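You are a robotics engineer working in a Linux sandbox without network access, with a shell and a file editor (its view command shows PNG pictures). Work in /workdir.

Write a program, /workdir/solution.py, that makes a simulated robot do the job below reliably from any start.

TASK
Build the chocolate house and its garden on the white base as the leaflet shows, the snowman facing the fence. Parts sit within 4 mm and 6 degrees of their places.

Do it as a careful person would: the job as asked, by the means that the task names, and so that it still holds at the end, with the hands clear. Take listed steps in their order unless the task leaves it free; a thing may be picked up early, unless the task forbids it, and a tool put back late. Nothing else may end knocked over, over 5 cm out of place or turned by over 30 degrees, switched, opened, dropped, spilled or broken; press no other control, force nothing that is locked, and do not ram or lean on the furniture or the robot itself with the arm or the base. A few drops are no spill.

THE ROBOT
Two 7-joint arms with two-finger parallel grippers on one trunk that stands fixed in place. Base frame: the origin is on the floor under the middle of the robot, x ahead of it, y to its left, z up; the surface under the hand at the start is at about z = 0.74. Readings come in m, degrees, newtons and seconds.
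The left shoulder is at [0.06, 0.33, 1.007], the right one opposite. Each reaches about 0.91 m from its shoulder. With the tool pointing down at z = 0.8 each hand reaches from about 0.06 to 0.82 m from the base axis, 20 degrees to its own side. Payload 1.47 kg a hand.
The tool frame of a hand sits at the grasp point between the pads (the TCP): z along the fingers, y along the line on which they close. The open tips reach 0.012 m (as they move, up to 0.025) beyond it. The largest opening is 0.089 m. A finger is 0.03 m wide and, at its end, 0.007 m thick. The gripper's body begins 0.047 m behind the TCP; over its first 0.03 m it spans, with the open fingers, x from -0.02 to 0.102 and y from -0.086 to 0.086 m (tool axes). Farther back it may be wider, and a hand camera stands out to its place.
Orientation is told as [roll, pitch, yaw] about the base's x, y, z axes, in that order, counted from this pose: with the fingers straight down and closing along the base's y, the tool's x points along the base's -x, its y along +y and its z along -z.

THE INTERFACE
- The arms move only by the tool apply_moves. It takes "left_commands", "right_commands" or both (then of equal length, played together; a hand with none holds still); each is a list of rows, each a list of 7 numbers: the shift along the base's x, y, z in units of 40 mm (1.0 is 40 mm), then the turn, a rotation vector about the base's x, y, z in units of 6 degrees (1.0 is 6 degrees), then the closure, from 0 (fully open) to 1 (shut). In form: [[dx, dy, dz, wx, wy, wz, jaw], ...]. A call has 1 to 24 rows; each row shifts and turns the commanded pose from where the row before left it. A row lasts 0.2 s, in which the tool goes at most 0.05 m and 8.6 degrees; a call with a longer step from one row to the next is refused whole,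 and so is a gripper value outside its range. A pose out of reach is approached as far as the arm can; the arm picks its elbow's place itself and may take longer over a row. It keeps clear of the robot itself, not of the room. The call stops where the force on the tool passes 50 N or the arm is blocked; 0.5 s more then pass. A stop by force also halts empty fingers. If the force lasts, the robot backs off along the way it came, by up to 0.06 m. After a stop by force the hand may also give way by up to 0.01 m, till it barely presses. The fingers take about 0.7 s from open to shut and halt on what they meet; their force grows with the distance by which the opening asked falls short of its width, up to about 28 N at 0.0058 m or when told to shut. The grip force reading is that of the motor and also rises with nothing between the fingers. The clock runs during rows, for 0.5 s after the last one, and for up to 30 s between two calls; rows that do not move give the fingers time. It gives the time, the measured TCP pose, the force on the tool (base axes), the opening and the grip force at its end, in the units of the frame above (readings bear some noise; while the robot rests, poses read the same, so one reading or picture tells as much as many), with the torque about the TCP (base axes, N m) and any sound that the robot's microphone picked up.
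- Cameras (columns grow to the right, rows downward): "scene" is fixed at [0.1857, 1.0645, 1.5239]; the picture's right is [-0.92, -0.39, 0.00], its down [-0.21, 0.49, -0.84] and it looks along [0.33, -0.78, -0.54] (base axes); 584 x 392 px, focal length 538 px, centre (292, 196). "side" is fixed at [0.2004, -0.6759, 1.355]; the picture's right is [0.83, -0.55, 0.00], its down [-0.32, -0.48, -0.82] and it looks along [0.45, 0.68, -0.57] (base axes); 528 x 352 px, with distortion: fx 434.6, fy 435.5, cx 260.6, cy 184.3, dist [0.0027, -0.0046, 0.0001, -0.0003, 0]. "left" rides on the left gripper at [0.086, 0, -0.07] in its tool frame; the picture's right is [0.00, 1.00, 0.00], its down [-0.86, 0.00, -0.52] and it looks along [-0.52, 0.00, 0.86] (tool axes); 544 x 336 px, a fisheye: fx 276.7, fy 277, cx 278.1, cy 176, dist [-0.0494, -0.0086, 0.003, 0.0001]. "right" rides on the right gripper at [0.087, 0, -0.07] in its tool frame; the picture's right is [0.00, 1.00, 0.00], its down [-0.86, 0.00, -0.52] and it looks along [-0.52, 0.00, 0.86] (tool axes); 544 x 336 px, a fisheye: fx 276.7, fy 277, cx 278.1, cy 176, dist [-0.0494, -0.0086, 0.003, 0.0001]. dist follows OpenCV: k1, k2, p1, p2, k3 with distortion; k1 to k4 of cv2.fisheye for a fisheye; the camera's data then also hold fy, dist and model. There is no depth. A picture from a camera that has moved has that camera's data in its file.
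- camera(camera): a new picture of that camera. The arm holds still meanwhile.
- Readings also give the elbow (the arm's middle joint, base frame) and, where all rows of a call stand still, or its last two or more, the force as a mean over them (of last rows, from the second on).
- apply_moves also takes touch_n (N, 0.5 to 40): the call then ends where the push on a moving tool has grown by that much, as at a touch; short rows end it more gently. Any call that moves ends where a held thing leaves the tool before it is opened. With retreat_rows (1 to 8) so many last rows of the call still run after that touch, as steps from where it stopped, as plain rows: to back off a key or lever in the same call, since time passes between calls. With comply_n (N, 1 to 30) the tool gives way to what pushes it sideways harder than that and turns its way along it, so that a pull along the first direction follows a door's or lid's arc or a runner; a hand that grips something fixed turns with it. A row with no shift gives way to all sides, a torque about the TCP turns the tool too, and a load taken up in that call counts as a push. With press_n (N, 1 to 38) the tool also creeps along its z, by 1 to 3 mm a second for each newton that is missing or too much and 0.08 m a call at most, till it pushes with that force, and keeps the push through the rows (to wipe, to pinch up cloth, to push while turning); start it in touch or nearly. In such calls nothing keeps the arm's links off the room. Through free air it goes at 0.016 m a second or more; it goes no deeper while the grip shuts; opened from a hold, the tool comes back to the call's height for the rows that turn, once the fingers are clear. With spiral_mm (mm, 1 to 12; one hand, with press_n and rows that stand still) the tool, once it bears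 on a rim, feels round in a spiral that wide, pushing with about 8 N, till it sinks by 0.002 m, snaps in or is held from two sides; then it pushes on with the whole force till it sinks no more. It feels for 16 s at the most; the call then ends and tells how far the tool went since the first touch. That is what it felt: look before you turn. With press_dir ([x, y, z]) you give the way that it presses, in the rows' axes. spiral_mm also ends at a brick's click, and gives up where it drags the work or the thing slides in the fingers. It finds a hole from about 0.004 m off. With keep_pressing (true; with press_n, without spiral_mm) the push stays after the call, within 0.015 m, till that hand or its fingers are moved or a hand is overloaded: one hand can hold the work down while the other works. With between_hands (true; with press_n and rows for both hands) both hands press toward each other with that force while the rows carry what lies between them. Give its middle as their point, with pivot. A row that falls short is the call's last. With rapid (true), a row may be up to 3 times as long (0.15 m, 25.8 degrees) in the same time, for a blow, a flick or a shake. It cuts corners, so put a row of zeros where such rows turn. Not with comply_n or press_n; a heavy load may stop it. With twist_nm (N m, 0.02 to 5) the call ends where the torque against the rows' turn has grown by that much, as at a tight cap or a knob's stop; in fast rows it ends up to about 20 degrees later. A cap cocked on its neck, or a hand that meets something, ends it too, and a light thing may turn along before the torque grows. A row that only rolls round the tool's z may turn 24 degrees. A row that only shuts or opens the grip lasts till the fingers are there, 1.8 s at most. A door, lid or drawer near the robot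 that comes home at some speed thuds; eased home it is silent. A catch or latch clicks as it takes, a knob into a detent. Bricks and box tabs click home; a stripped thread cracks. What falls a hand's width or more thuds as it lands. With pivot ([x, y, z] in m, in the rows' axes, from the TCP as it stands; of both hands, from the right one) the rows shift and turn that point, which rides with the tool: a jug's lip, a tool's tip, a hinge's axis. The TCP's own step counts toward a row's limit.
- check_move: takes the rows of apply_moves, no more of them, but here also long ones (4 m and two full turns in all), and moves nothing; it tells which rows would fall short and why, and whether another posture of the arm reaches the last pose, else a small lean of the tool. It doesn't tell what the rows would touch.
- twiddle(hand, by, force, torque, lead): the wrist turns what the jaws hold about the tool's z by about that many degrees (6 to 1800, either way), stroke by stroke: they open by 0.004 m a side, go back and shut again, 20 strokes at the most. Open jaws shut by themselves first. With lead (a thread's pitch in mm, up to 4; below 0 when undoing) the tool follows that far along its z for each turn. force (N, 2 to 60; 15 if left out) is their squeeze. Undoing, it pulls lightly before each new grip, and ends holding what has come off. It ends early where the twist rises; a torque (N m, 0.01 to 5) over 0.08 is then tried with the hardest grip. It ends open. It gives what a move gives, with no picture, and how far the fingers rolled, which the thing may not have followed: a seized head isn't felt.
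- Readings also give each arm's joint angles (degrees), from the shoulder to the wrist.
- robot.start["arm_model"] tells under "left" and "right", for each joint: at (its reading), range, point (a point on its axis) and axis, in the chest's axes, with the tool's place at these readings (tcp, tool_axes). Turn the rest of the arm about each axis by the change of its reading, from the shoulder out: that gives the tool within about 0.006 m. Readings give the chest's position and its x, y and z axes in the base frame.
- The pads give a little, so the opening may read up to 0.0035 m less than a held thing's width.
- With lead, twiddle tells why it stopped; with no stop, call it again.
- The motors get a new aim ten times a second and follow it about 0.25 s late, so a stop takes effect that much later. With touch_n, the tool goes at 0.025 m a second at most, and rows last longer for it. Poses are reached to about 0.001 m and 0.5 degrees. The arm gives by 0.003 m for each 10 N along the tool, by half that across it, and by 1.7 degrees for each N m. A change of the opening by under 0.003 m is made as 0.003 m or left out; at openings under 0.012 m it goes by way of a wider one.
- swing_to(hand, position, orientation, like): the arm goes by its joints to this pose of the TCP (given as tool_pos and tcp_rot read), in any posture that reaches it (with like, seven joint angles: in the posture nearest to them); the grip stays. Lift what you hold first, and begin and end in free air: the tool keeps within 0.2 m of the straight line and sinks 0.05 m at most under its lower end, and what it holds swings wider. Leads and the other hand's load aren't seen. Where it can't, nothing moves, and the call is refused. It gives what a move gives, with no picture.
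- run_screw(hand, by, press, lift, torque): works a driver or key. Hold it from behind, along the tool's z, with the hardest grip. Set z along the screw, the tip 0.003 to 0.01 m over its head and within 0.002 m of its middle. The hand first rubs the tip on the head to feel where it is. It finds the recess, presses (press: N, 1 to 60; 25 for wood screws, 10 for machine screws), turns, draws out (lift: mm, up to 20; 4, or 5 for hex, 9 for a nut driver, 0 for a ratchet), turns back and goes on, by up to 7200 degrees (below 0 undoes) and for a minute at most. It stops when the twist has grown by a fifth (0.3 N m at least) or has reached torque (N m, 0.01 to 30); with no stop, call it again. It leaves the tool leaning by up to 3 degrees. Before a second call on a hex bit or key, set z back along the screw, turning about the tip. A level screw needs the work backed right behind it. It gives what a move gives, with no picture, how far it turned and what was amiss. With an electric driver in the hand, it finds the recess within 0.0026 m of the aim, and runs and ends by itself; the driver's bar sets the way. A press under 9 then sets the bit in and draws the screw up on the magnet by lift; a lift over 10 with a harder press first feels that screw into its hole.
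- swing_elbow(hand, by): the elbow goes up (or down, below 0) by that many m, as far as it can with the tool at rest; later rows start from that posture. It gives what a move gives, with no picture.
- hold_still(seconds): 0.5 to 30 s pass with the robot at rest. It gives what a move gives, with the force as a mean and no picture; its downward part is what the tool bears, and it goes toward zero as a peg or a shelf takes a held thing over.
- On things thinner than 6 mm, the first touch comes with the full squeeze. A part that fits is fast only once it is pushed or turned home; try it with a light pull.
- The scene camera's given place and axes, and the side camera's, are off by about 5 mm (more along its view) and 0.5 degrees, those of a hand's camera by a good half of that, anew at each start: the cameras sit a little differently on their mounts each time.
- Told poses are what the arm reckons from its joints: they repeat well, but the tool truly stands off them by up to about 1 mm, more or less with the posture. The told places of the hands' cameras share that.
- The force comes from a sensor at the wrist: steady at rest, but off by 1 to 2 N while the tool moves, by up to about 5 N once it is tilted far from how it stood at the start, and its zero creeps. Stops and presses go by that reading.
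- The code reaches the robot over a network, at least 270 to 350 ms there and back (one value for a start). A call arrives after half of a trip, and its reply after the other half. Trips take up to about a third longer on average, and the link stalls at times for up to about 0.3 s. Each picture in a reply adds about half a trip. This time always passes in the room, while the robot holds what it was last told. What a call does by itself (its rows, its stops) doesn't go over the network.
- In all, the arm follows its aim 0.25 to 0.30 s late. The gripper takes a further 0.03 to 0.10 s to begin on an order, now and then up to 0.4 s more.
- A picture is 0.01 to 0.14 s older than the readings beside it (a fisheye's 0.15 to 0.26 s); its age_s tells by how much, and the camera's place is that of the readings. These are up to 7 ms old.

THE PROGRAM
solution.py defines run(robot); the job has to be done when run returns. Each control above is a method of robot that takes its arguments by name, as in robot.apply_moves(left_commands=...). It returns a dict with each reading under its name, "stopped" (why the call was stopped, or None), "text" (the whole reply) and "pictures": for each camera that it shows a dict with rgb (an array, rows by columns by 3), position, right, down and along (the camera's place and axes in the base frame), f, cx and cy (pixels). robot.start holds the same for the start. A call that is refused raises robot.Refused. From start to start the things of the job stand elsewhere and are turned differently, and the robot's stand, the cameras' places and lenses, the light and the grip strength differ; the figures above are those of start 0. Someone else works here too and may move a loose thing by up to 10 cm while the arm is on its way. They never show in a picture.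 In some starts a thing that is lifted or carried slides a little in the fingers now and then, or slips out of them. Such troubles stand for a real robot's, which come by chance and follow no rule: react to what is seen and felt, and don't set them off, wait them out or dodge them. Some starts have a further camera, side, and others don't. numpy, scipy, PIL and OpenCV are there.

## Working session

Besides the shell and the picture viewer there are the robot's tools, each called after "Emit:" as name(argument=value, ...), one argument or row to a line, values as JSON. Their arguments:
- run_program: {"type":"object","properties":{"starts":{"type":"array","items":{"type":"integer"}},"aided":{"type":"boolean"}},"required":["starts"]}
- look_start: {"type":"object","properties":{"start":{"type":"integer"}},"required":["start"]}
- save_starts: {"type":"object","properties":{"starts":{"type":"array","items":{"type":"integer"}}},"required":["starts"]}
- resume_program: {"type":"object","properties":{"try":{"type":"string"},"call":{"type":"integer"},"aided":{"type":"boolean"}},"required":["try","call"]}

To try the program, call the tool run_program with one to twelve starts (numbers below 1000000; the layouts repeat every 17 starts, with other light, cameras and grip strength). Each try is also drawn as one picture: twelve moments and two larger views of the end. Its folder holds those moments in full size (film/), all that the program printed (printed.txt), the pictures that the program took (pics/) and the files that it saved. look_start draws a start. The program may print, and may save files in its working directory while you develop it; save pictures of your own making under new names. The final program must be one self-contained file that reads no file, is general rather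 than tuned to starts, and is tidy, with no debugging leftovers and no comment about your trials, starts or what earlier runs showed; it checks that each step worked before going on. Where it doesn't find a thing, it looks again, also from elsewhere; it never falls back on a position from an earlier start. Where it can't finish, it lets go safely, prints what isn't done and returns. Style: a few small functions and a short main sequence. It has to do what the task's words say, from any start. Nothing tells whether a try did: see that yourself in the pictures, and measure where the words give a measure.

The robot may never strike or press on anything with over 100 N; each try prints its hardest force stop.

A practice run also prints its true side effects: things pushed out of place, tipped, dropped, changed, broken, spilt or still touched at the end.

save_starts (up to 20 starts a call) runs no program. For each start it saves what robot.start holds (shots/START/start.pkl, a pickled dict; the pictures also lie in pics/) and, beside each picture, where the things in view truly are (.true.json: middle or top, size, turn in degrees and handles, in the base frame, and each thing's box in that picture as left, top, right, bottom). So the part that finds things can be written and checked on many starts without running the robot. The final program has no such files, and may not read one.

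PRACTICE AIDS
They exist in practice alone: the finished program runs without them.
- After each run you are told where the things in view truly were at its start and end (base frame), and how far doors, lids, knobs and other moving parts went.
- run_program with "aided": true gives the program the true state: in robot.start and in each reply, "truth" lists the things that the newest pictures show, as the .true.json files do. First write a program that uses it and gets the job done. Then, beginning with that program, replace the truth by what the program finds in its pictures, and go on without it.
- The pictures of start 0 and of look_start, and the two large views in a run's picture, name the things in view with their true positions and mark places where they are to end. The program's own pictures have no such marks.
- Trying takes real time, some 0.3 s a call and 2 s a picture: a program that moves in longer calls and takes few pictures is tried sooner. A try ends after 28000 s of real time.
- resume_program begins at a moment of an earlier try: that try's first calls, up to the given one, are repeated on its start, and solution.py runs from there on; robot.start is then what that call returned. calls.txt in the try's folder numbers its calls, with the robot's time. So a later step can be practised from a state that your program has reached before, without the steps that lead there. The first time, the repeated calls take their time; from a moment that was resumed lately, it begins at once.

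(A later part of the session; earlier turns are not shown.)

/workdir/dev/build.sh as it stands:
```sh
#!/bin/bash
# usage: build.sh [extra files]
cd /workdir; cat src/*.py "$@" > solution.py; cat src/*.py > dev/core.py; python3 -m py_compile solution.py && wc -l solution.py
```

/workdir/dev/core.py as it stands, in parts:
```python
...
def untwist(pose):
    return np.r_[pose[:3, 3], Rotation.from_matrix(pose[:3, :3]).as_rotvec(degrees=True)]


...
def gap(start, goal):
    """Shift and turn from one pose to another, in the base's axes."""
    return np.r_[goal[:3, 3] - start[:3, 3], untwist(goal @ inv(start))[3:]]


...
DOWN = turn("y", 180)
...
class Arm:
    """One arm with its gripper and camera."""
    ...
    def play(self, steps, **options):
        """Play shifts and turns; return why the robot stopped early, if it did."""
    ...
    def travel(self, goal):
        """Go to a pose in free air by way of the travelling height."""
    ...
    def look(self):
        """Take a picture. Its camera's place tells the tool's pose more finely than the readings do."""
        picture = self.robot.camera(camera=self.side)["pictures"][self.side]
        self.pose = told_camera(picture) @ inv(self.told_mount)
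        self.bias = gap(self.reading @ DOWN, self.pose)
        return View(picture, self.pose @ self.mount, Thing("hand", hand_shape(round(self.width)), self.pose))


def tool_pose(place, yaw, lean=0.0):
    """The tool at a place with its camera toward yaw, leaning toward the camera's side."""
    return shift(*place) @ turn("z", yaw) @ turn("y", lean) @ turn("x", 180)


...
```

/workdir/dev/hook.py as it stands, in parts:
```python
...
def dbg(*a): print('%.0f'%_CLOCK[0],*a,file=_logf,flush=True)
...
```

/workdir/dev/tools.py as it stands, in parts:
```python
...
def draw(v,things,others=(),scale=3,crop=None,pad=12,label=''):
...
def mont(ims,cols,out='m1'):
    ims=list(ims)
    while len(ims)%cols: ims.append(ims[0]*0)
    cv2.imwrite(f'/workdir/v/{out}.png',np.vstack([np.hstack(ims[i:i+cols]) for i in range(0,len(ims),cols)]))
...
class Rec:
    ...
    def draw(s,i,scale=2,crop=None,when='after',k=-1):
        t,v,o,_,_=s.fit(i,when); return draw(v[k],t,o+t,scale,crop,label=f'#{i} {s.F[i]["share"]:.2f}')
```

```bash
cd /workdir; cat dev/x2.py; cut -c1-200 runs/010_start0/log.txt | head -70; cut -c1-200 runs/010_start0/printed.txt | head
```

```text
def experiment(robot):
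    L=Arm(robot,'left'); L.travel(tool_pose((560,150,900),-90)); L.travel(tool_pose((560,150,880),-90))
    def seq(name,steps,**k):
        p0=L.pose; out=[]; tot=np.zeros(6)
        for s in steps:
            s=np.atleast_2d(s); L.play(list(s)+[np.zeros(6)]*2,**k); tot+=s.sum(0); out.append(gap(p0,L.pose)-tot)
        dbg(name); dbg('\n'+'\n'.join(' '.join('%5.2f'%v for v in r) for r in np.array(out).T))
    E=np.eye(6)
    seq('zero',[0*E[0]]*3)
    for n,i,a in (('x',0,.2),('y',1,.2),('z',2,.2),('roll',3,.1),('pitch',4,.1),('yaw',5,.1)):
        seq(n,[a*E[i]]*7+[-a*E[i]]*9+[a*E[i]]*2)
    seq('down3',[-3*E[2]]*8+[24*E[2]]+[-3*E[2]]*8+[24*E[2]])
    seq('down3 touch',[-3*E[2]]*8+[24*E[2]]+[-3*E[2]]*8+[24*E[2]],touch_n=10)
    seq('updown',[[10*E[2],-10*E[2]]]*6)
    seq('updown+y',[[10*E[2]+.3*E[1],-10*E[2]]]*5+[[10*E[2]-.3*E[1],-10*E[2]]]*5)
    seq('wiggle',[[E[5],-E[5]]]*2+[[-E[5],E[5]]]*2+[[E[3],-E[3]]]*2+[[-E[3],E[3]]]*2+[[3*E[0],-3*E[0]]]*2+[[-3*E[0],3*E[0]]]*2+[[3*E[1],-3*E[1]]]*2+[[-3*E[1],3*E[1]]]*2)
14 zero
14 
 0.00  0.00  0.00
 0.10  0.10  0.10
 0.10  0.10  0.10
 0.00  0.00  0.00
 0.00  0.00  0.00
-0.00 -0.00 -0.00
42 x
42 
-0.20  0.50  0.30  0.10 -0.10 -0.30  0.30  0.40  0.60  0.00  0.20  0.40  0.60  0.80  1.00  0.30  0.10 -0.10
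 0.00  0.10  0.20  0.10  0.20  0.10  0.40  0.40  0.40 -0.20 -0.10 -0.20 -0.20 -0.20 -0.10 -0.40 -0.40 -0.40
 0.00  0.30  0.30  0.30  0.30  0.30  0.40  0.40  0.40  0.80  0.70  0.80  0.80  0.70  0.70  0.40  0.40  0.40
 0.00  0.00  0.00  0.00  0.00  0.00  0.00  0.00  0.00  0.00  0.00  0.00  0.00  0.00  0.00  0.00  0.00  0.00
 0.00  0.00  0.00  0.00  0.00  0.00  0.00  0.00  0.00  0.00  0.00  0.00  0.00  0.00  0.00  0.00  0.00  0.00
-0.00 -0.00 -0.00 -0.00 -0.00 -0.00 -0.00 -0.00 -0.00 -0.00 -0.00 -0.00 -0.00 -0.00 -0.00 -0.00 -0.00 -0.00
69 y
69 
 0.00  0.00  0.70  0.70  0.60  0.60  0.60  0.60  0.70  0.70  0.60  0.70  0.30  0.30  0.20  0.20  0.30  0.20
-0.20 -0.40  0.90  0.70  0.50  0.30  0.10  0.30  0.50  0.70  0.90  1.10  0.40  0.60  0.80  1.00  0.80  0.60
 0.00  0.00  0.10  0.10  0.10  0.10  0.10  0.10  0.10  0.10  0.10  0.10  0.10  0.10  0.10  0.10  0.10  0.10
 0.00  0.00  0.00  0.00  0.00  0.00  0.00  0.00  0.00  0.00  0.00  0.00  0.00  0.00  0.00  0.00  0.00  0.00
 0.00  0.00  0.00  0.00  0.00  0.00  0.00  0.00  0.00  0.00  0.00  0.00  0.00  0.00  0.00  0.00  0.00  0.00
-0.00 -0.00 -0.00 -0.00 -0.00 -0.00 -0.00 -0.00 -0.00 -0.00 -0.00 -0.00 -0.00 -0.00 -0.00 -0.00 -0.00 -0.00
96 z
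96 
 0.00  0.10  0.10  0.00  0.10  0.10  0.10  0.00  0.10  0.00  0.10  0.00  0.20  0.30  0.30  0.30  0.30  0.30
 0.00  0.00  0.00  0.00  0.00  0.00  0.00  0.00  0.00  0.00  0.00  0.00 -0.10 -0.10 -0.10 -0.10 -0.10 -0.10
-0.20 -0.40  0.50  0.20  0.00 -0.20 -0.40 -0.20  0.00  0.20  0.40  0.60 -0.40 -0.10  0.10  0.30  0.10 -0.10
 0.00  0.00  0.00  0.00  0.00  0.00  0.00  0.00  0.00  0.00  0.00  0.00  0.00  0.00  0.00  0.00  0.00  0.00
 0.00  0.00  0.00  0.00  0.00  0.00  0.00  0.00  0.00  0.00  0.00  0.00  0.00  0.00  0.00  0.00  0.00  0.00
-0.00 -0.00 -0.00 -0.00 -0.00 -0.00 -0.00 -0.00 -0.00 -0.00 -0.00 -0.00 -0.00 -0.00 -0.00 -0.00 -0.00 -0.00
123 roll
123 
 0.00  0.00 -0.10 -0.10 -0.10 -0.10 -0.10 -0.10 -0.10 -0.10 -0.10 -0.10 -0.10  0.00  0.00  0.00  0.00  0.00
 0.00  0.00 -0.10 -0.10 -0.10 -0.10 -0.10 -0.10 -0.10 -0.10 -0.10 -0.10 -0.10  0.00  0.00  0.00  0.00  0.00
 0.00  0.00  0.00  0.00  0.00  0.00  0.00  0.00  0.00  0.00  0.00  0.00  0.00  0.00  0.00  0.00  0.00  0.00
-0.10 -0.20  0.40  0.30  0.20  0.10 -0.00  0.10  0.20  0.30  0.40  0.50  0.60 -0.00  0.10  0.20  0.10 -0.00
 0.00  0.00 -0.30 -0.30 -0.30 -0.30 -0.30 -0.30 -0.30 -0.30 -0.30 -0.30 -0.30  0.00  0.00  0.00  0.00  0.00
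-0.00 -0.00 -0.00 -0.00 -0.00 -0.00 -0.00 -0.00 -0.00 -0.00 -0.00 -0.00 -0.00 -0.00 -0.00 -0.00 -0.00 -0.00
150 pitch
150 
 0.00  0.00  0.00  0.00  0.20  0.10  0.10  0.10  0.10  0.10  0.00  0.00  0.00  0.00  0.00 -0.10 -0.10  0.00
 0.00  0.00  0.00  0.00  0.00  0.00  0.00  0.00  0.00  0.00  0.00  0.00  0.00  0.10  0.10  0.10  0.10  0.10
 0.00  0.00  0.00  0.00  0.00  0.00  0.00  0.00  0.00  0.00  0.10  0.10  0.10  0.10  0.10  0.00  0.10  0.10
 0.00  0.00  0.00  0.00  0.30  0.30  0.30  0.30  0.30  0.30  0.50  0.50  0.50  0.00  0.00  0.20  0.20  0.00
-0.10 -0.20 -0.30 -0.40  0.10 -0.00 -0.10 -0.00  0.10  0.20 -0.10 -0.00  0.10 -0.00  0.10 -0.30 -0.40 -0.00
-0.00 -0.00 -0.00 -0.00  0.00  0.00  0.00  0.00  0.00  0.00  0.00  0.00  0.00 -0.00 -0.00 -0.00 -0.00 -0.00
178 yaw
178 
 0.00  0.00  0.00  0.00  0.00  0.00  0.00  0.00  0.00  0.00  0.00  0.00  0.00  0.00  0.00  0.00  0.00  0.00
 0.00  0.00  0.00  0.00  0.00  0.00  0.00  0.00  0.00  0.00  0.00  0.00  0.00  0.00  0.00  0.00  0.00  0.00
 0.00  0.00  0.00  0.00  0.00  0.00  0.00  0.00  0.00  0.00  0.00  0.00  0.00  0.00  0.00  0.00  0.00  0.00
 0.00  0.00  0.00  0.00  0.00  0.00  0.00  0.00  0.00  0.00  0.00  0.00  0.00  0.00  0.00  0.00  0.00  0.00
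 0.00  0.00  0.00  0.00 -0.00 -0.00 -0.00 -0.00 -0.00 -0.00 -0.00  0.00  0.00  0.00  0.00  0.00  0.00  0.00
-0.10 -0.20 -0.30 -0.40 -0.00 -0.10 -0.20 -0.10 -0.00  0.10  0.20 -0.20 -0.10 -0.00  0.10  0.20  0.10 -0.00
205 down3
205 
-0.10  0.00  0.10  0.40  0.20  0.10  0.20  0.20 -0.10 -0.10  0.00 -0.20  0.10  0.00 -0.10 -0.20  0.10 -0.60
 0.20  0.00  0.10 -0.10 -0.10 -0.10  0.20  0.00  0.30  0.10  0.20  0.10  0.20  0.20  0.20  0.30  0.10 -0.40
 0.00  0.00  0.00  0.00  0.10  0.20  0.40  0.10 -0.20 -0.40 -0.40 -0.20 -0.10  0.00 -0.20  0.20  0.00 -0.40
 0.00  0.00  0.00  0.00  0.00  0.00  0.00  0.00  0.00  0.00  0.00  0.00  0.00  0.00  0.00  0.00  0.00  0.00
 0.00  0.00  0.00  0.00  0.00  0.00  0.00  0.00  0.00  0.00  0.00  0.00  0.00  0.00  0.00  0.00  0.00  0.00
-0.00 -0.00 -0.00 -0.00 -0.00 -0.00 -0.00 -0.00 -0.00 -0.00 -0.00 -0.00 -0.00 -0.00 -0.00 -0.00 -0.00 -0.00
234 down3 touch
234 
 0.10  0.30  0.40  0.10  0.30  0.50  0.30  0.40  0.70  0.50  0.70  0.70  0.40  0.50  0.50  0.60  0.40  0.70
-0.10 -0.30 -0.20  0.70  0.60  0.60  0.50  0.40  0.10  0.20 -0.20 -0.10 -0.10 -0.10 -0.30  0.00 -0.20  0.20
 0.00 -0.10 -0.10  0.00  0.20  0.00  0.20  0.30  0.80  0.60  0.40  0.80  0.80  0.60  0.40  0.30  0.40  0.20
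 0.00  0.00  0.00  0.00  0.00  0.00  0.00  0.00  0.00  0.00  0.00  0.00  0.00  0.00  0.00  0.00  0.00  0.00
calls 184 pics 0 sim 288 real 311
```

```bash
cd /workdir; tail -n +71 runs/010_start0/log.txt | cut -c1-150; cat > /tmp/s.py <<'E'
import sys; sys.path.insert(0,'/workdir/dev')
from tools import *
R=Rec('011')
for i,r in enumerate(R.V):
    if i>20 and i<58: print(i,r['call'],r['tool'][:3,3],(untwist(r['tool']@DOWN)[3:]),r['pic'].get('age_s'))
E
python3 /tmp/s.py | sed -n '2,4p;10,12p;18,20p;26,28p'; grep "fit#" runs/011_start0/log.txt | tail -42 | head -36 | cut -c1-110 | sed 's/  */ /g'
```

```text
 0.00  0.00  0.00  0.00  0.00  0.00  0.00  0.00  0.00  0.00  0.00  0.00  0.00  0.00  0.00  0.00  0.00  0.00
-0.00 -0.00 -0.00 -0.00 -0.00 -0.00 -0.00 -0.00 -0.00 -0.00 -0.00 -0.00 -0.00 -0.00 -0.00 -0.00 -0.00 -0.00
244 updown
244 
 0.10  0.20 -0.20  0.10 -0.10 -0.20
-0.10 -0.10  0.10  0.00  0.00  0.10
 0.20  0.10  0.00  0.40 -0.10 -0.30
 0.00  0.00  0.00  0.00  0.00  0.00
 0.00  0.00  0.00  0.00  0.00  0.00
-0.00 -0.00 -0.00 -0.00 -0.00 -0.00
261 updown+y
261 
 0.00  0.00 -0.10  0.20  0.20  0.00  0.40 -0.30  0.10  0.50
-0.40 -0.00 -0.10 -0.40  0.20  0.00 -0.30 -0.70 -0.50 -0.50
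 0.00  0.50  0.70  0.40  0.80  0.50  0.20  0.40  0.40  0.10
 0.00  0.00  0.00  0.00  0.00  0.00  0.00  0.00  0.00  0.00
 0.00  0.00  0.00  0.00  0.00  0.00  0.00  0.00  0.00  0.00
-0.00 -0.00 -0.00 -0.00 -0.00 -0.00 -0.00 -0.00 -0.00 -0.00
288 wiggle
288 
-0.10 -0.10 -0.10 -0.10 -0.50 -0.30 -0.30 -0.20 -0.40 -0.10 -0.40 -0.10 -0.10 -0.10 -0.40 -0.40
 0.10  0.10  0.10  0.00  0.40  0.30  0.40  0.40  0.40  0.40  0.40  0.20  0.20  0.20  0.50  0.20
 0.10  0.10  0.10  0.20  0.20  0.50  0.40  0.30  0.10  0.20  0.00 -0.20  0.70  0.70  0.80  0.50
 0.00  0.00 -0.00 -0.00  0.30  0.10  0.10  0.10  0.10  0.10  0.10  0.10  0.10  0.10  0.10  0.10
 0.00  0.00 -0.00 -0.00 -0.40  0.10  0.10  0.10  0.10  0.10  0.10  0.10  0.10  0.10  0.10  0.10
-0.00 -0.00 -0.20 -0.10 -0.20 -0.20 -0.20 -0.20 -0.20 -0.20 -0.20 -0.20 -0.20 -0.20 -0.20 -0.20
22 86 [652.74 107.65 850.83] [  0.17   0.22 -95.13] 0.238
23 88 [652.52 107.13 850.31] [ -0.07   0.07 -95.69] 0.235
24 90 [653.02 106.42 851.41] [ -0.07   0.07 -95.62] 0.251
30 116 [560.81 116.09 851.16] [ 0.26 -0.12 84.43] 0.242
31 118 [560.7  116.48 851.11] [ 0.11 -0.2  84.74] 0.239
32 120 [560.92 116.47 852.12] [-0.   -0.22 84.54] 0.252
38 146 [610.16 158.2  824.21] [ -0.59   0.08 174.57] 0.254
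39 148 [610.76 158.66 824.11] [ -0.59   0.08 174.59] 0.241
40 150 [610.62 158.74 824.56] [ -0.55   0.07 174.62] 0.247
46 176 [602.66  65.4  825.37] [ -0.52   0.4  174.8 ] 0.242
47 178 [602.73  65.42 825.62] [ -0.2   -0.22 174.72] 0.259
48 180 [602.91  65.98 825.27] [ -0.96  -0.22 174.33] 0.235
371 fit#162 base 1 v [46] share 0.97 [-0.02 0.07 0.13 0. 0. 0. ]
374 fit#163 pads 1 v [47] share 0.80 [-1.23 0. 0.32 0. 0.05 0. ]
374 fit#164 pads 1 v [47] share 0.74 [ 0. 0.01 0. 0.01 0. -0. ]
374 fit#165 base 1 v [47] share 1.00 [0.05 0.18 0. 0. 0. 0.05]
374 fit#166 base 1 v [47] share 1.00 [-0. 0.01 0.02 0. 0. 0. ]
377 fit#167 pads 1 v [48] share 0.78 [-1.42 -0. 0.19 0. 0.32 0. ]
377 fit#168 pads 1 v [48] share 0.70 [ 0. 0.03 0. 0.01 0. -0.03]
377 fit#169 base 1 v [48] share 1.00 [-0.33 -0.24 0. 0. 0. 0.02]
377 fit#170 base 1 v [48] share 1.00 [ 0.02 -0.04 -0.08 0. 0. -0.01]
387 fit#171 side wall 1 v [49] share 0.87 [ 0.45 -0.61 0. 0. 0. 0.11]
395 fit#172 rack 1 v [50] share 0.92 [ 1.32 0.17 0. 0. 0. -0.63]
395 fit#173 rack 1 v [50] share 0.92 [-0.01 -0. -0.03 0. 0. -0.01]
395 fit#174 door 1 v [50] share 0.92 [ 0. 0.01 0. 0. 0. -0.02]
403 fit#175 rack 1 v [51] share 0.83 [ 0.29 -0.47 0. 0. 0. 0.08]
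403 fit#176 rack 1 v [51] share 0.85 [ 0. -0.28 -0.3 0. 0. -0. ]
403 fit#177 door 1 v [51] share 0.85 [ 0. -0.05 0. 0. 0. -0.01]
403 fit#178 rack 1 v [50, 51] share 0.82 [-0.28 0.64 0. 0. 0. 0.17]
403 fit#179 rack 1 v [50, 51] share 0.84 [-0.02 0.04 0.42 0. 0. 0.02]
403 fit#180 door 1 v [50, 51] share 0.84 [ 0. -0.01 0. 0. 0. 0.06]
421 fit#181 pads 1 v [53] share 0.94 [-3.94 -0. 1.26 -0. 2.57 -0. ]
421 fit#182 pads 1 v [53] share 0.76 [ 0. 0.09 -0. -0. 0. -0. ]
421 fit#183 base 1 v [53] share 1.00 [ 0.36 -0.62 0. 0. 0. -0.06]
421 fit#184 base 1 v [53] share 1.00 [ 0.02 0.15 -0.33 0. 0. -0. ]
430 fit#185 pads 1 v [54] share 0.83 [-2.54 0. 2.47 -0. 5.25 0. ]
430 fit#186 pads 1 v [54] share 0.52 [ 0. -0.08 -0. 0.01 -0. 0. ]
430 fit#187 base 1 v [54] share 1.00 [-0.26 0.24 0. 0. 0. 0.03]
430 fit#188 base 1 v [54] share 1.00 [-0. -0.02 0.03 0. 0. -0. ]
433 fit#189 pads 1 v [55] share 0.91 [ 0.98 0. -2.17 -0. -4.29 0. ]
433 fit#190 pads 1 v [55] share 0.65 [-0. -0.1 -0. -0.01 0. 0.01]
433 fit#191 base 1 v [55] share 0.93 [-0.04 -0.25 0. 0. 0. -0.03]
433 fit#192 base 1 v [55] share 0.94 [-0.01 0.18 -0.23 0. 0. 0. ]
436 fit#193 pads 1 v [56] share 0.83 [-1.64 -0. 2.52 -0. 5.03 -0. ]
436 fit#194 pads 1 v [56] share 0.85 [ 0. -0.03 0. 0.02 0. -0.01]
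436 fit#195 base 1 v [56] share 1.00 [ 0.12 0.1 0. 0. 0. -0.01]
436 fit#196 base 1 v [56] share 1.00 [-0.01 -0.04 0.06 0. 0. -0. ]
446 fit#197 door 1 v [57] share 0.96 [-0.06 -0.51 0. 0. 0. -0.22]
```

```bash
cd /workdir; cat > dev/x3.py <<'E'

def experiment(robot):
    L=Arm(robot,'left'); L.travel(tool_pose((560,150,900),-90)); L.look(); p0=L.pose; E=np.eye(6); Z=0*E[0]; rng=np.random.default_rng(0); tot=np.zeros(6)
    k=int(robot.start['left_tool_pos'][0]*1e4)
    def seq(name,rows,n=9,**kw):
        nonlocal tot
        out=[]
        for i in range(n):
            d=np.r_[rng.uniform(-.6,.6,2),0,0,0,0]-tot*(1,1,0,0,0,0); r=[np.array(x,float) for x in rows]; r[0]=r[0]+d; tot=tot+d
            L.play(r+[Z]*2,**kw); L.look(); out.append(gap(p0,L.pose)-tot)
        dbg(name+'\n'+'\n'.join(' '.join('%5.2f'%v for v in r) for r in np.array(out).T))
    w=int(np.round(robot.start['left_tool_pos'][0]*1e4))
    dbg(w)
    if w==4352:
        seq('5',[5*E[2],Z,-5*E[2]]); seq('15',[15*E[2],Z,-15*E[2]]); seq('35',[35*E[2],Z,-35*E[2]]); seq('35 nopause',[35*E[2],-35*E[2]])
    else:
        seq('35+yaw8',[35*E[2]+8*E[5],Z,-35*E[2]-8*E[5]]); seq('15+yaw4',[15*E[2]+4*E[5],Z,-15*E[2]-4*E[5]]); seq('slow',[10*E[2],Z]+[-1*E[2]]*10); seq('touch5',[15*E[2],Z]+[-5*E[2]]*3,touch_n=10)
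E
dev/build.sh dev/hook.py dev/x3.py
```

```text
1166 solution.py
```

Emit:
run_program(
  starts=[0,1,2],
)

```text
start 0: the program ran to its end; ended at 93 s after 75 calls; force stops 0; side effects: none; picture: runs/012_start0/film.png
truly, at the start (base frame, m): snow base middle [0.586, 0.114, 0.748], turned -95.0 degrees; gable wall middle [0.588, 0.344, 0.796], turned -91.0 degrees; gable wall middle [0.546, 0.345, 0.796], turned -91.0 degrees; side wall middle [0.504, 0.345, 0.776], turned -91.0 degrees; side wall middle [0.462, 0.346, 0.776], turned -91.0 degrees; door slab middle [0.42, 0.346, 0.774], turned -91.0 degrees; fir tree middle [0.686, -0.099, 0.79], turned -90.0 degrees; fir tree middle [0.687, -0.193, 0.79], turned -90.0 degrees; fence panel middle [0.642, -0.1, 0.766], turned -90.0 degrees; fence panel middle [0.643, -0.194, 0.766], turned -90.0 degrees; roof slab middle [0.767, -0.052, 0.755], turned 180.0 degrees; candy stick middle [0.59, -0.075, 0.776], turned -90.0 degrees; roof slab middle [0.763, 0.105, 0.755], turned -161.0 degrees; candy stick middle [0.59, -0.121, 0.776], turned -90.0 degrees; wafer roll middle [0.532, -0.147, 0.762], turned 0.0 degrees; snowman body middle [0.758, -0.299, 0.759], turned 118.0 degrees
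truly, at the end (base frame, m): snow base middle [0.586, 0.114, 0.748], turned -95.0 degrees; gable wall middle [0.588, 0.344, 0.796], turned -91.0 degrees; gable wall middle [0.546, 0.345, 0.796], turned -91.0 degrees; side wall middle [0.504, 0.345, 0.776], turned -91.0 degrees; side wall middle [0.462, 0.346, 0.776], turned -91.0 degrees; door slab middle [0.42, 0.346, 0.774], turned -91.0 degrees; fir tree middle [0.686, -0.099, 0.79], turned -90.0 degrees; fir tree middle [0.687, -0.193, 0.79], turned -90.0 degrees; fence panel middle [0.642, -0.1, 0.766], turned -90.0 degrees; fence panel middle [0.643, -0.194, 0.766], turned -90.0 degrees; roof slab middle [0.767, -0.052, 0.755], turned 180.0 degrees; candy stick middle [0.59, -0.075, 0.776], turned -90.0 degrees; roof slab middle [0.763, 0.105, 0.755], turned -161.0 degrees; candy stick middle [0.59, -0.121, 0.776], turned -90.0 degrees; wafer roll middle [0.532, -0.147, 0.762], turned 0.0 degrees; snowman body middle [0.758, -0.299, 0.759], turned 118.0 degrees
calls 75 pics 37 sim 92 real 135

start 1: the program ran to its end; ended at 115 s after 75 calls; force stops 0; side effects: none; picture: runs/012_start1/film.png
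truly, at the start (base frame, m): snow base middle [0.431, 0.086, 0.748], turned -7.0 degrees; gable wall middle [0.632, 0.312, 0.796], turned -116.0 degrees; gable wall middle [0.594, 0.331, 0.796], turned -116.0 degrees; side wall middle [0.557, 0.349, 0.776], turned -116.0 degrees; side wall middle [0.519, 0.368, 0.776], turned -116.0 degrees; door slab middle [0.481, 0.386, 0.774], turned -116.0 degrees; fir tree middle [0.645, -0.156, 0.79], turned -91.0 degrees; fir tree middle [0.643, -0.25, 0.79], turned -91.0 degrees; fence panel middle [0.601, -0.155, 0.766], turned -91.0 degrees; fence panel middle [0.599, -0.249, 0.766], turned -91.0 degrees; roof slab middle [0.717, -0.01, 0.755], turned 179.0 degrees; candy stick middle [0.549, -0.13, 0.776], turned -91.0 degrees; roof slab middle [0.655, 0.135, 0.755], turned 165.0 degrees; candy stick middle [0.548, -0.176, 0.776], turned -91.0 degrees; wafer roll middle [0.49, -0.201, 0.762], turned -1.0 degrees; snowman body middle [0.401, -0.113, 0.759], turned 115.0 degrees
truly, at the end (base frame, m): snow base middle [0.431, 0.086, 0.748], turned -7.0 degrees; gable wall middle [0.632, 0.312, 0.796], turned -116.0 degrees; gable wall middle [0.594, 0.331, 0.796], turned -116.0 degrees; side wall middle [0.557, 0.349, 0.776], turned -116.0 degrees; side wall middle [0.519, 0.368, 0.776], turned -116.0 degrees; door slab middle [0.481, 0.386, 0.774], turned -116.0 degrees; fir tree middle [0.645, -0.156, 0.79], turned -91.0 degrees; fir tree middle [0.643, -0.25, 0.79], turned -91.0 degrees; fence panel middle [0.601, -0.155, 0.766], turned -91.0 degrees; fence panel middle [0.599, -0.249, 0.766], turned -91.0 degrees; roof slab middle [0.717, -0.01, 0.755], turned 179.0 degrees; candy stick middle [0.549, -0.13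, 0.776], turned -91.0 degrees; roof slab middle [0.655, 0.135, 0.755], turned 165.0 degrees; candy stick middle [0.548, -0.176, 0.776], turned -91.0 degrees; wafer roll middle [0.49, -0.201, 0.762], turned -1.0 degrees; snowman body middle [0.401, -0.113, 0.759], turned 115.0 degrees
calls 75 pics 37 sim 115 real 154

start 2: the program ran to its end; ended at 118 s after 75 calls; force stops 0; side effects: none; picture: runs/012_start2/film.png
truly, at the start (base frame, m): snow base middle [0.561, 0.106, 0.748], turned -90.0 degrees; gable wall middle [0.565, 0.372, 0.796], turned -100.0 degrees; gable wall middle [0.524, 0.379, 0.796], turned -100.0 degrees; side wall middle [0.482, 0.387, 0.776], turned -100.0 degrees; side wall middle [0.441, 0.394, 0.776], turned -100.0 degrees; door slab middle [0.4, 0.401, 0.774], turned -100.0 degrees; fir tree middle [0.567, -0.099, 0.79], turned -91.0 degrees; fir tree middle [0.564, -0.193, 0.79], turned -91.0 degrees; fence panel middle [0.523, -0.098, 0.766], turned -91.0 degrees; fence panel middle [0.52, -0.192, 0.766], turned -91.0 degrees; roof slab middle [0.716, 0.026, 0.755], turned 179.0 degrees; candy stick middle [0.471, -0.072, 0.776], turned -91.0 degrees; roof slab middle [0.361, 0.14, 0.755], turned -3.0 degrees; candy stick middle [0.47, -0.118, 0.776], turned -91.0 degrees; wafer roll middle [0.411, -0.142, 0.762], turned -1.0 degrees; snowman body middle [0.686, -0.138, 0.759], turned -59.0 degrees
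truly, at the end (base frame, m): snow base middle [0.561, 0.106, 0.748], turned -90.0 degrees; gable wall middle [0.565, 0.372, 0.796], turned -100.0 degrees; gable wall middle [0.524, 0.379, 0.796], turned -100.0 degrees; side wall middle [0.482, 0.387, 0.776], turned -100.0 degrees; side wall middle [0.441, 0.394, 0.776], turned -100.0 degrees; door slab middle [0.4, 0.401, 0.774], turned -100.0 degrees; fir tree middle [0.567, -0.099, 0.79], turned -91.0 degrees; fir tree middle [0.564, -0.193, 0.79], turned -91.0 degrees; fence panel middle [0.523, -0.098, 0.766], turned -91.0 degrees; fence panel middle [0.52, -0.192, 0.766], turned -91.0 degrees; roof slab middle [0.716, 0.026, 0.755], turned 179.0 degrees; candy stick middle [0.471, -0.072, 0.776], turned -91.0 degrees; roof slab middle [0.361, 0.14, 0.755], turned -3.0 degrees; candy stick middle [0.47, -0.118, 0.776], turned -91.0 degrees; wafer roll middle [0.411, -0.142, 0.762], turned -1.0 degrees; snowman body middle [0.686, -0.138, 0.759], turned -59.0 degrees
calls 75 pics 37 sim 118 real 156
```

```bash
cd /workdir; cat runs/012*/log.txt runs/013*/log.txt runs/014*/log.txt | cut -c1-120; stat -c '%y %n' runs/01[234]*/log.txt
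```

```text
4 4352
27 5
-0.16  0.35 -0.37 -0.13 -0.05  0.01 -0.03  0.32 -0.03
 0.18 -0.74 -0.30 -0.08 -0.33 -0.31 -0.36 -0.63 -0.27
 0.10  0.08  0.39  0.49  0.59  0.39  0.58  0.38  0.38
 0.00 -0.01 -0.01 -0.01 -0.01 -0.01 -0.01 -0.01 -0.01
 0.00  0.00 -0.00  0.00  0.00  0.01  0.01  0.01 -0.00
-0.00 -0.01  0.00  0.00 -0.00 -0.00 -0.00 -0.00 -0.00
49 15
-0.15  0.16 -0.01 -0.44  0.20 -0.12 -0.02  0.13  0.38
-0.42 -0.26 -0.71 -0.89 -0.19 -0.41 -0.28 -0.38 -0.18
 0.08 -0.11  0.36  0.46  0.78  0.87  0.38  0.19  0.79
-0.01 -0.01 -0.02 -0.03 -0.01 -0.02 -0.01 -0.01 -0.01
 0.01  0.02  0.01  0.01  0.01  0.01 -0.01 -0.00 -0.00
-0.01 -0.01 -0.01 -0.01 -0.01 -0.01  0.00  0.00 -0.00
72 35
 0.44 -0.22 -0.08  0.19  0.13  0.32  0.39  0.05  0.13
-0.38 -0.14 -0.60 -0.12 -0.68 -0.46  0.19  0.40 -0.48
 0.28  0.88  0.78  0.38  0.38  0.68  0.39  0.69  0.28
-0.01 -0.01 -0.01 -0.01 -0.01 -0.01 -0.00 -0.01 -0.01
-0.01 -0.01 -0.01 -0.01 -0.01  0.00  0.02  0.01  0.00
-0.00  0.00  0.00  0.00  0.00  0.00 -0.01 -0.01  0.01
92 35 nopause
 0.20 -0.01  0.16 -0.26 -0.01 -0.15 -0.33 -0.05 -0.02
-0.01  0.21  0.32 -0.15  0.38 -0.23 -0.15 -0.04 -0.45
 0.76  0.46  0.28  0.48  0.18  0.58  0.08  0.38  0.26
-0.02 -0.03 -0.02 -0.01 -0.02 -0.02 -0.02 -0.01 -0.03
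-0.00 -0.03 -0.02 -0.02 -0.01 -0.01 -0.01 -0.00 -0.02
-0.00  0.01 -0.01 -0.00  0.00  0.00  0.00  0.01 -0.01
4 4231
26 35+yaw8
 0.49  0.04  0.65  0.33  0.40  0.44  0.02 -0.43  0.46
-0.45 -0.24 -0.06 -0.07 -0.57 -0.16 -0.37 -0.06 -0.43
 0.39  0.60  0.34  0.11 -0.16  0.03  0.19  0.26 -0.03
 0.06  0.07  0.03  0.01 -0.04 -0.05  0.06  0.04  0.18
-0.17 -0.06 -0.09 -0.10 -0.08 -0.06 -0.15 -0.09  0.06
 0.17  0.26  0.06  0.05 -0.03  0.10 -0.05  0.04  0.02
48 15+yaw4
 0.33  0.04  0.40  0.61  0.24  0.28 -0.06  0.07  0.33
-0.83 -0.45 -0.70 -0.64 -0.06 -0.38 -0.10  0.04 -0.54
-0.00  0.52 -0.11  0.05  0.12  0.53  0.28 -0.19 -0.48
 0.06  0.08  0.06  0.10  0.02  0.08  0.05  0.01 -0.05
-0.07  0.02 -0.06  0.09 -0.09  0.15  0.10 -0.01 -0.14
 0.07 -0.26  0.05 -0.10 -0.08 -0.06  0.01 -0.01 -0.06
86 slow
 1.00  0.87  0.50  0.97  0.82  0.26  0.45  0.61  0.50
-0.64 -0.50 -0.26 -0.38 -0.44 -0.61 -0.47 -0.25 -0.24
-0.09  0.21  0.41 -0.09  0.11  0.12  0.42 -0.08 -0.28
-0.06 -0.06 -0.06 -0.06 -0.06 -0.05 -0.05 -0.05 -0.05
-0.16 -0.16 -0.16 -0.16 -0.16 -0.13 -0.15 -0.15 -0.14
-0.06 -0.06 -0.06 -0.06 -0.06 -0.05 -0.05 -0.05 -0.05
115 touch5
 0.44  0.01  0.27  0.27  0.65 -0.01  0.21  0.71  0.38
-0.46 -0.32 -0.33 -0.10 -0.46 -0.17 -0.40 -0.08 -0.18
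-0.09  0.03  0.32  0.42  0.02  0.12  0.12  0.23  0.22
-0.06 -0.05 -0.05 -0.05 -0.05 -0.05 -0.05 -0.05 -0.05
-0.13 -0.14 -0.15 -0.16 -0.16 -0.15 -0.15 -0.14 -0.13
-0.05 -0.05 -0.04 -0.04 -0.04 -0.05 -0.05 -0.05 -0.05
4 4631
27 35+yaw8
 0.12  0.05  0.00 -0.18 -0.04  0.37 -0.32 -0.16 -0.22
 0.05 -0.22  0.22  0.33 -0.08 -0.17 -0.38  0.13  0.22
-0.26 -0.92 -0.23  0.06 -0.37 -0.38 -0.52 -0.90 -0.54
-0.11 -0.08 -0.15 -0.16 -0.05 -0.05  0.05 -0.13 -0.03
-0.14 -0.16 -0.13 -0.26 -0.10 -0.26 -0.08 -0.04 -0.08
-0.01  0.00  0.12  0.31  0.34  0.18  0.39  0.22  0.11
50 15+yaw4
 0.08  0.31  0.21 -0.41  0.05 -0.12 -0.09 -0.11  0.04
 0.52 -0.16  0.33 -0.02 -0.52 -0.24 -0.04  0.27  0.23
-0.69 -0.74 -0.02 -0.19 -0.37 -0.10  0.09 -0.50 -0.24
-0.06 -0.09 -0.08 -0.13 -0.11 -0.13 -0.14 -0.13 -0.16
-0.10 -0.17 -0.02 -0.18 -0.06 -0.09 -0.11 -0.13 -0.18
 0.32 -0.02  0.20  0.33  0.02  0.07  0.13  0.07  0.30
88 slow
 0.65  0.41  0.37  0.26  0.07 -0.04 -0.07  0.11  0.40
-0.08 -0.44 -0.21 -0.21 -0.29 -0.06 -0.52 -0.19 -0.17
-0.56 -0.16 -0.07 -0.95 -0.57 -0.26 -0.47 -0.65 -0.15
-0.17 -0.17 -0.18 -0.16 -0.18 -0.17 -0.18 -0.16 -0.16
-0.15 -0.15 -0.16 -0.16 -0.16 -0.15 -0.16 -0.15 -0.16
 0.30  0.30  0.29  0.28  0.30  0.30  0.30  0.29  0.29
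118 touch5
 0.45  0.11  0.30 -0.14  0.24  0.31  0.22  0.23  0.32
-0.18  0.23  0.25  0.15  0.09  0.30  0.17 -0.04 -0.03
-0.25 -0.56  0.27 -0.36 -0.46 -0.34 -0.44 -0.56 -0.36
-0.16 -0.17 -0.15 -0.17 -0.17 -0.16 -0.16 -0.17 -0.17
-0.15 -0.16 -0.17 -0.17 -0.17 -0.17 -0.17 -0.16 -0.18
 0.29  0.29  0.29  0.30  0.30  0.29  0.29  0.28  0.29
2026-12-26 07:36:59.243667949 +0000 runs/012_start0/log.txt
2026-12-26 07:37:18.015667106 +0000 runs/012_start1/log.txt
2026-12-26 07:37:19.819667025 +0000 runs/012_start2/log.txtcat: 'runs/013*/log.txt': No such file or directory
cat: 'runs/014*/log.txt': No such file or directory
```

```bash
cd /workdir; cat > /tmp/s.py <<'E'
import sys; sys.path.insert(0,'/workdir/dev')
from tools import *
R=Rec('011')
mont([R.draw(i,4,(520,560),w) for i,w in ((78,'after'),(77,'after'),(164,'after'),(182,'after'),(186,'after'),(185,'after'))],3)
E
python3 /tmp/s.py
```

```text
(no output)
```

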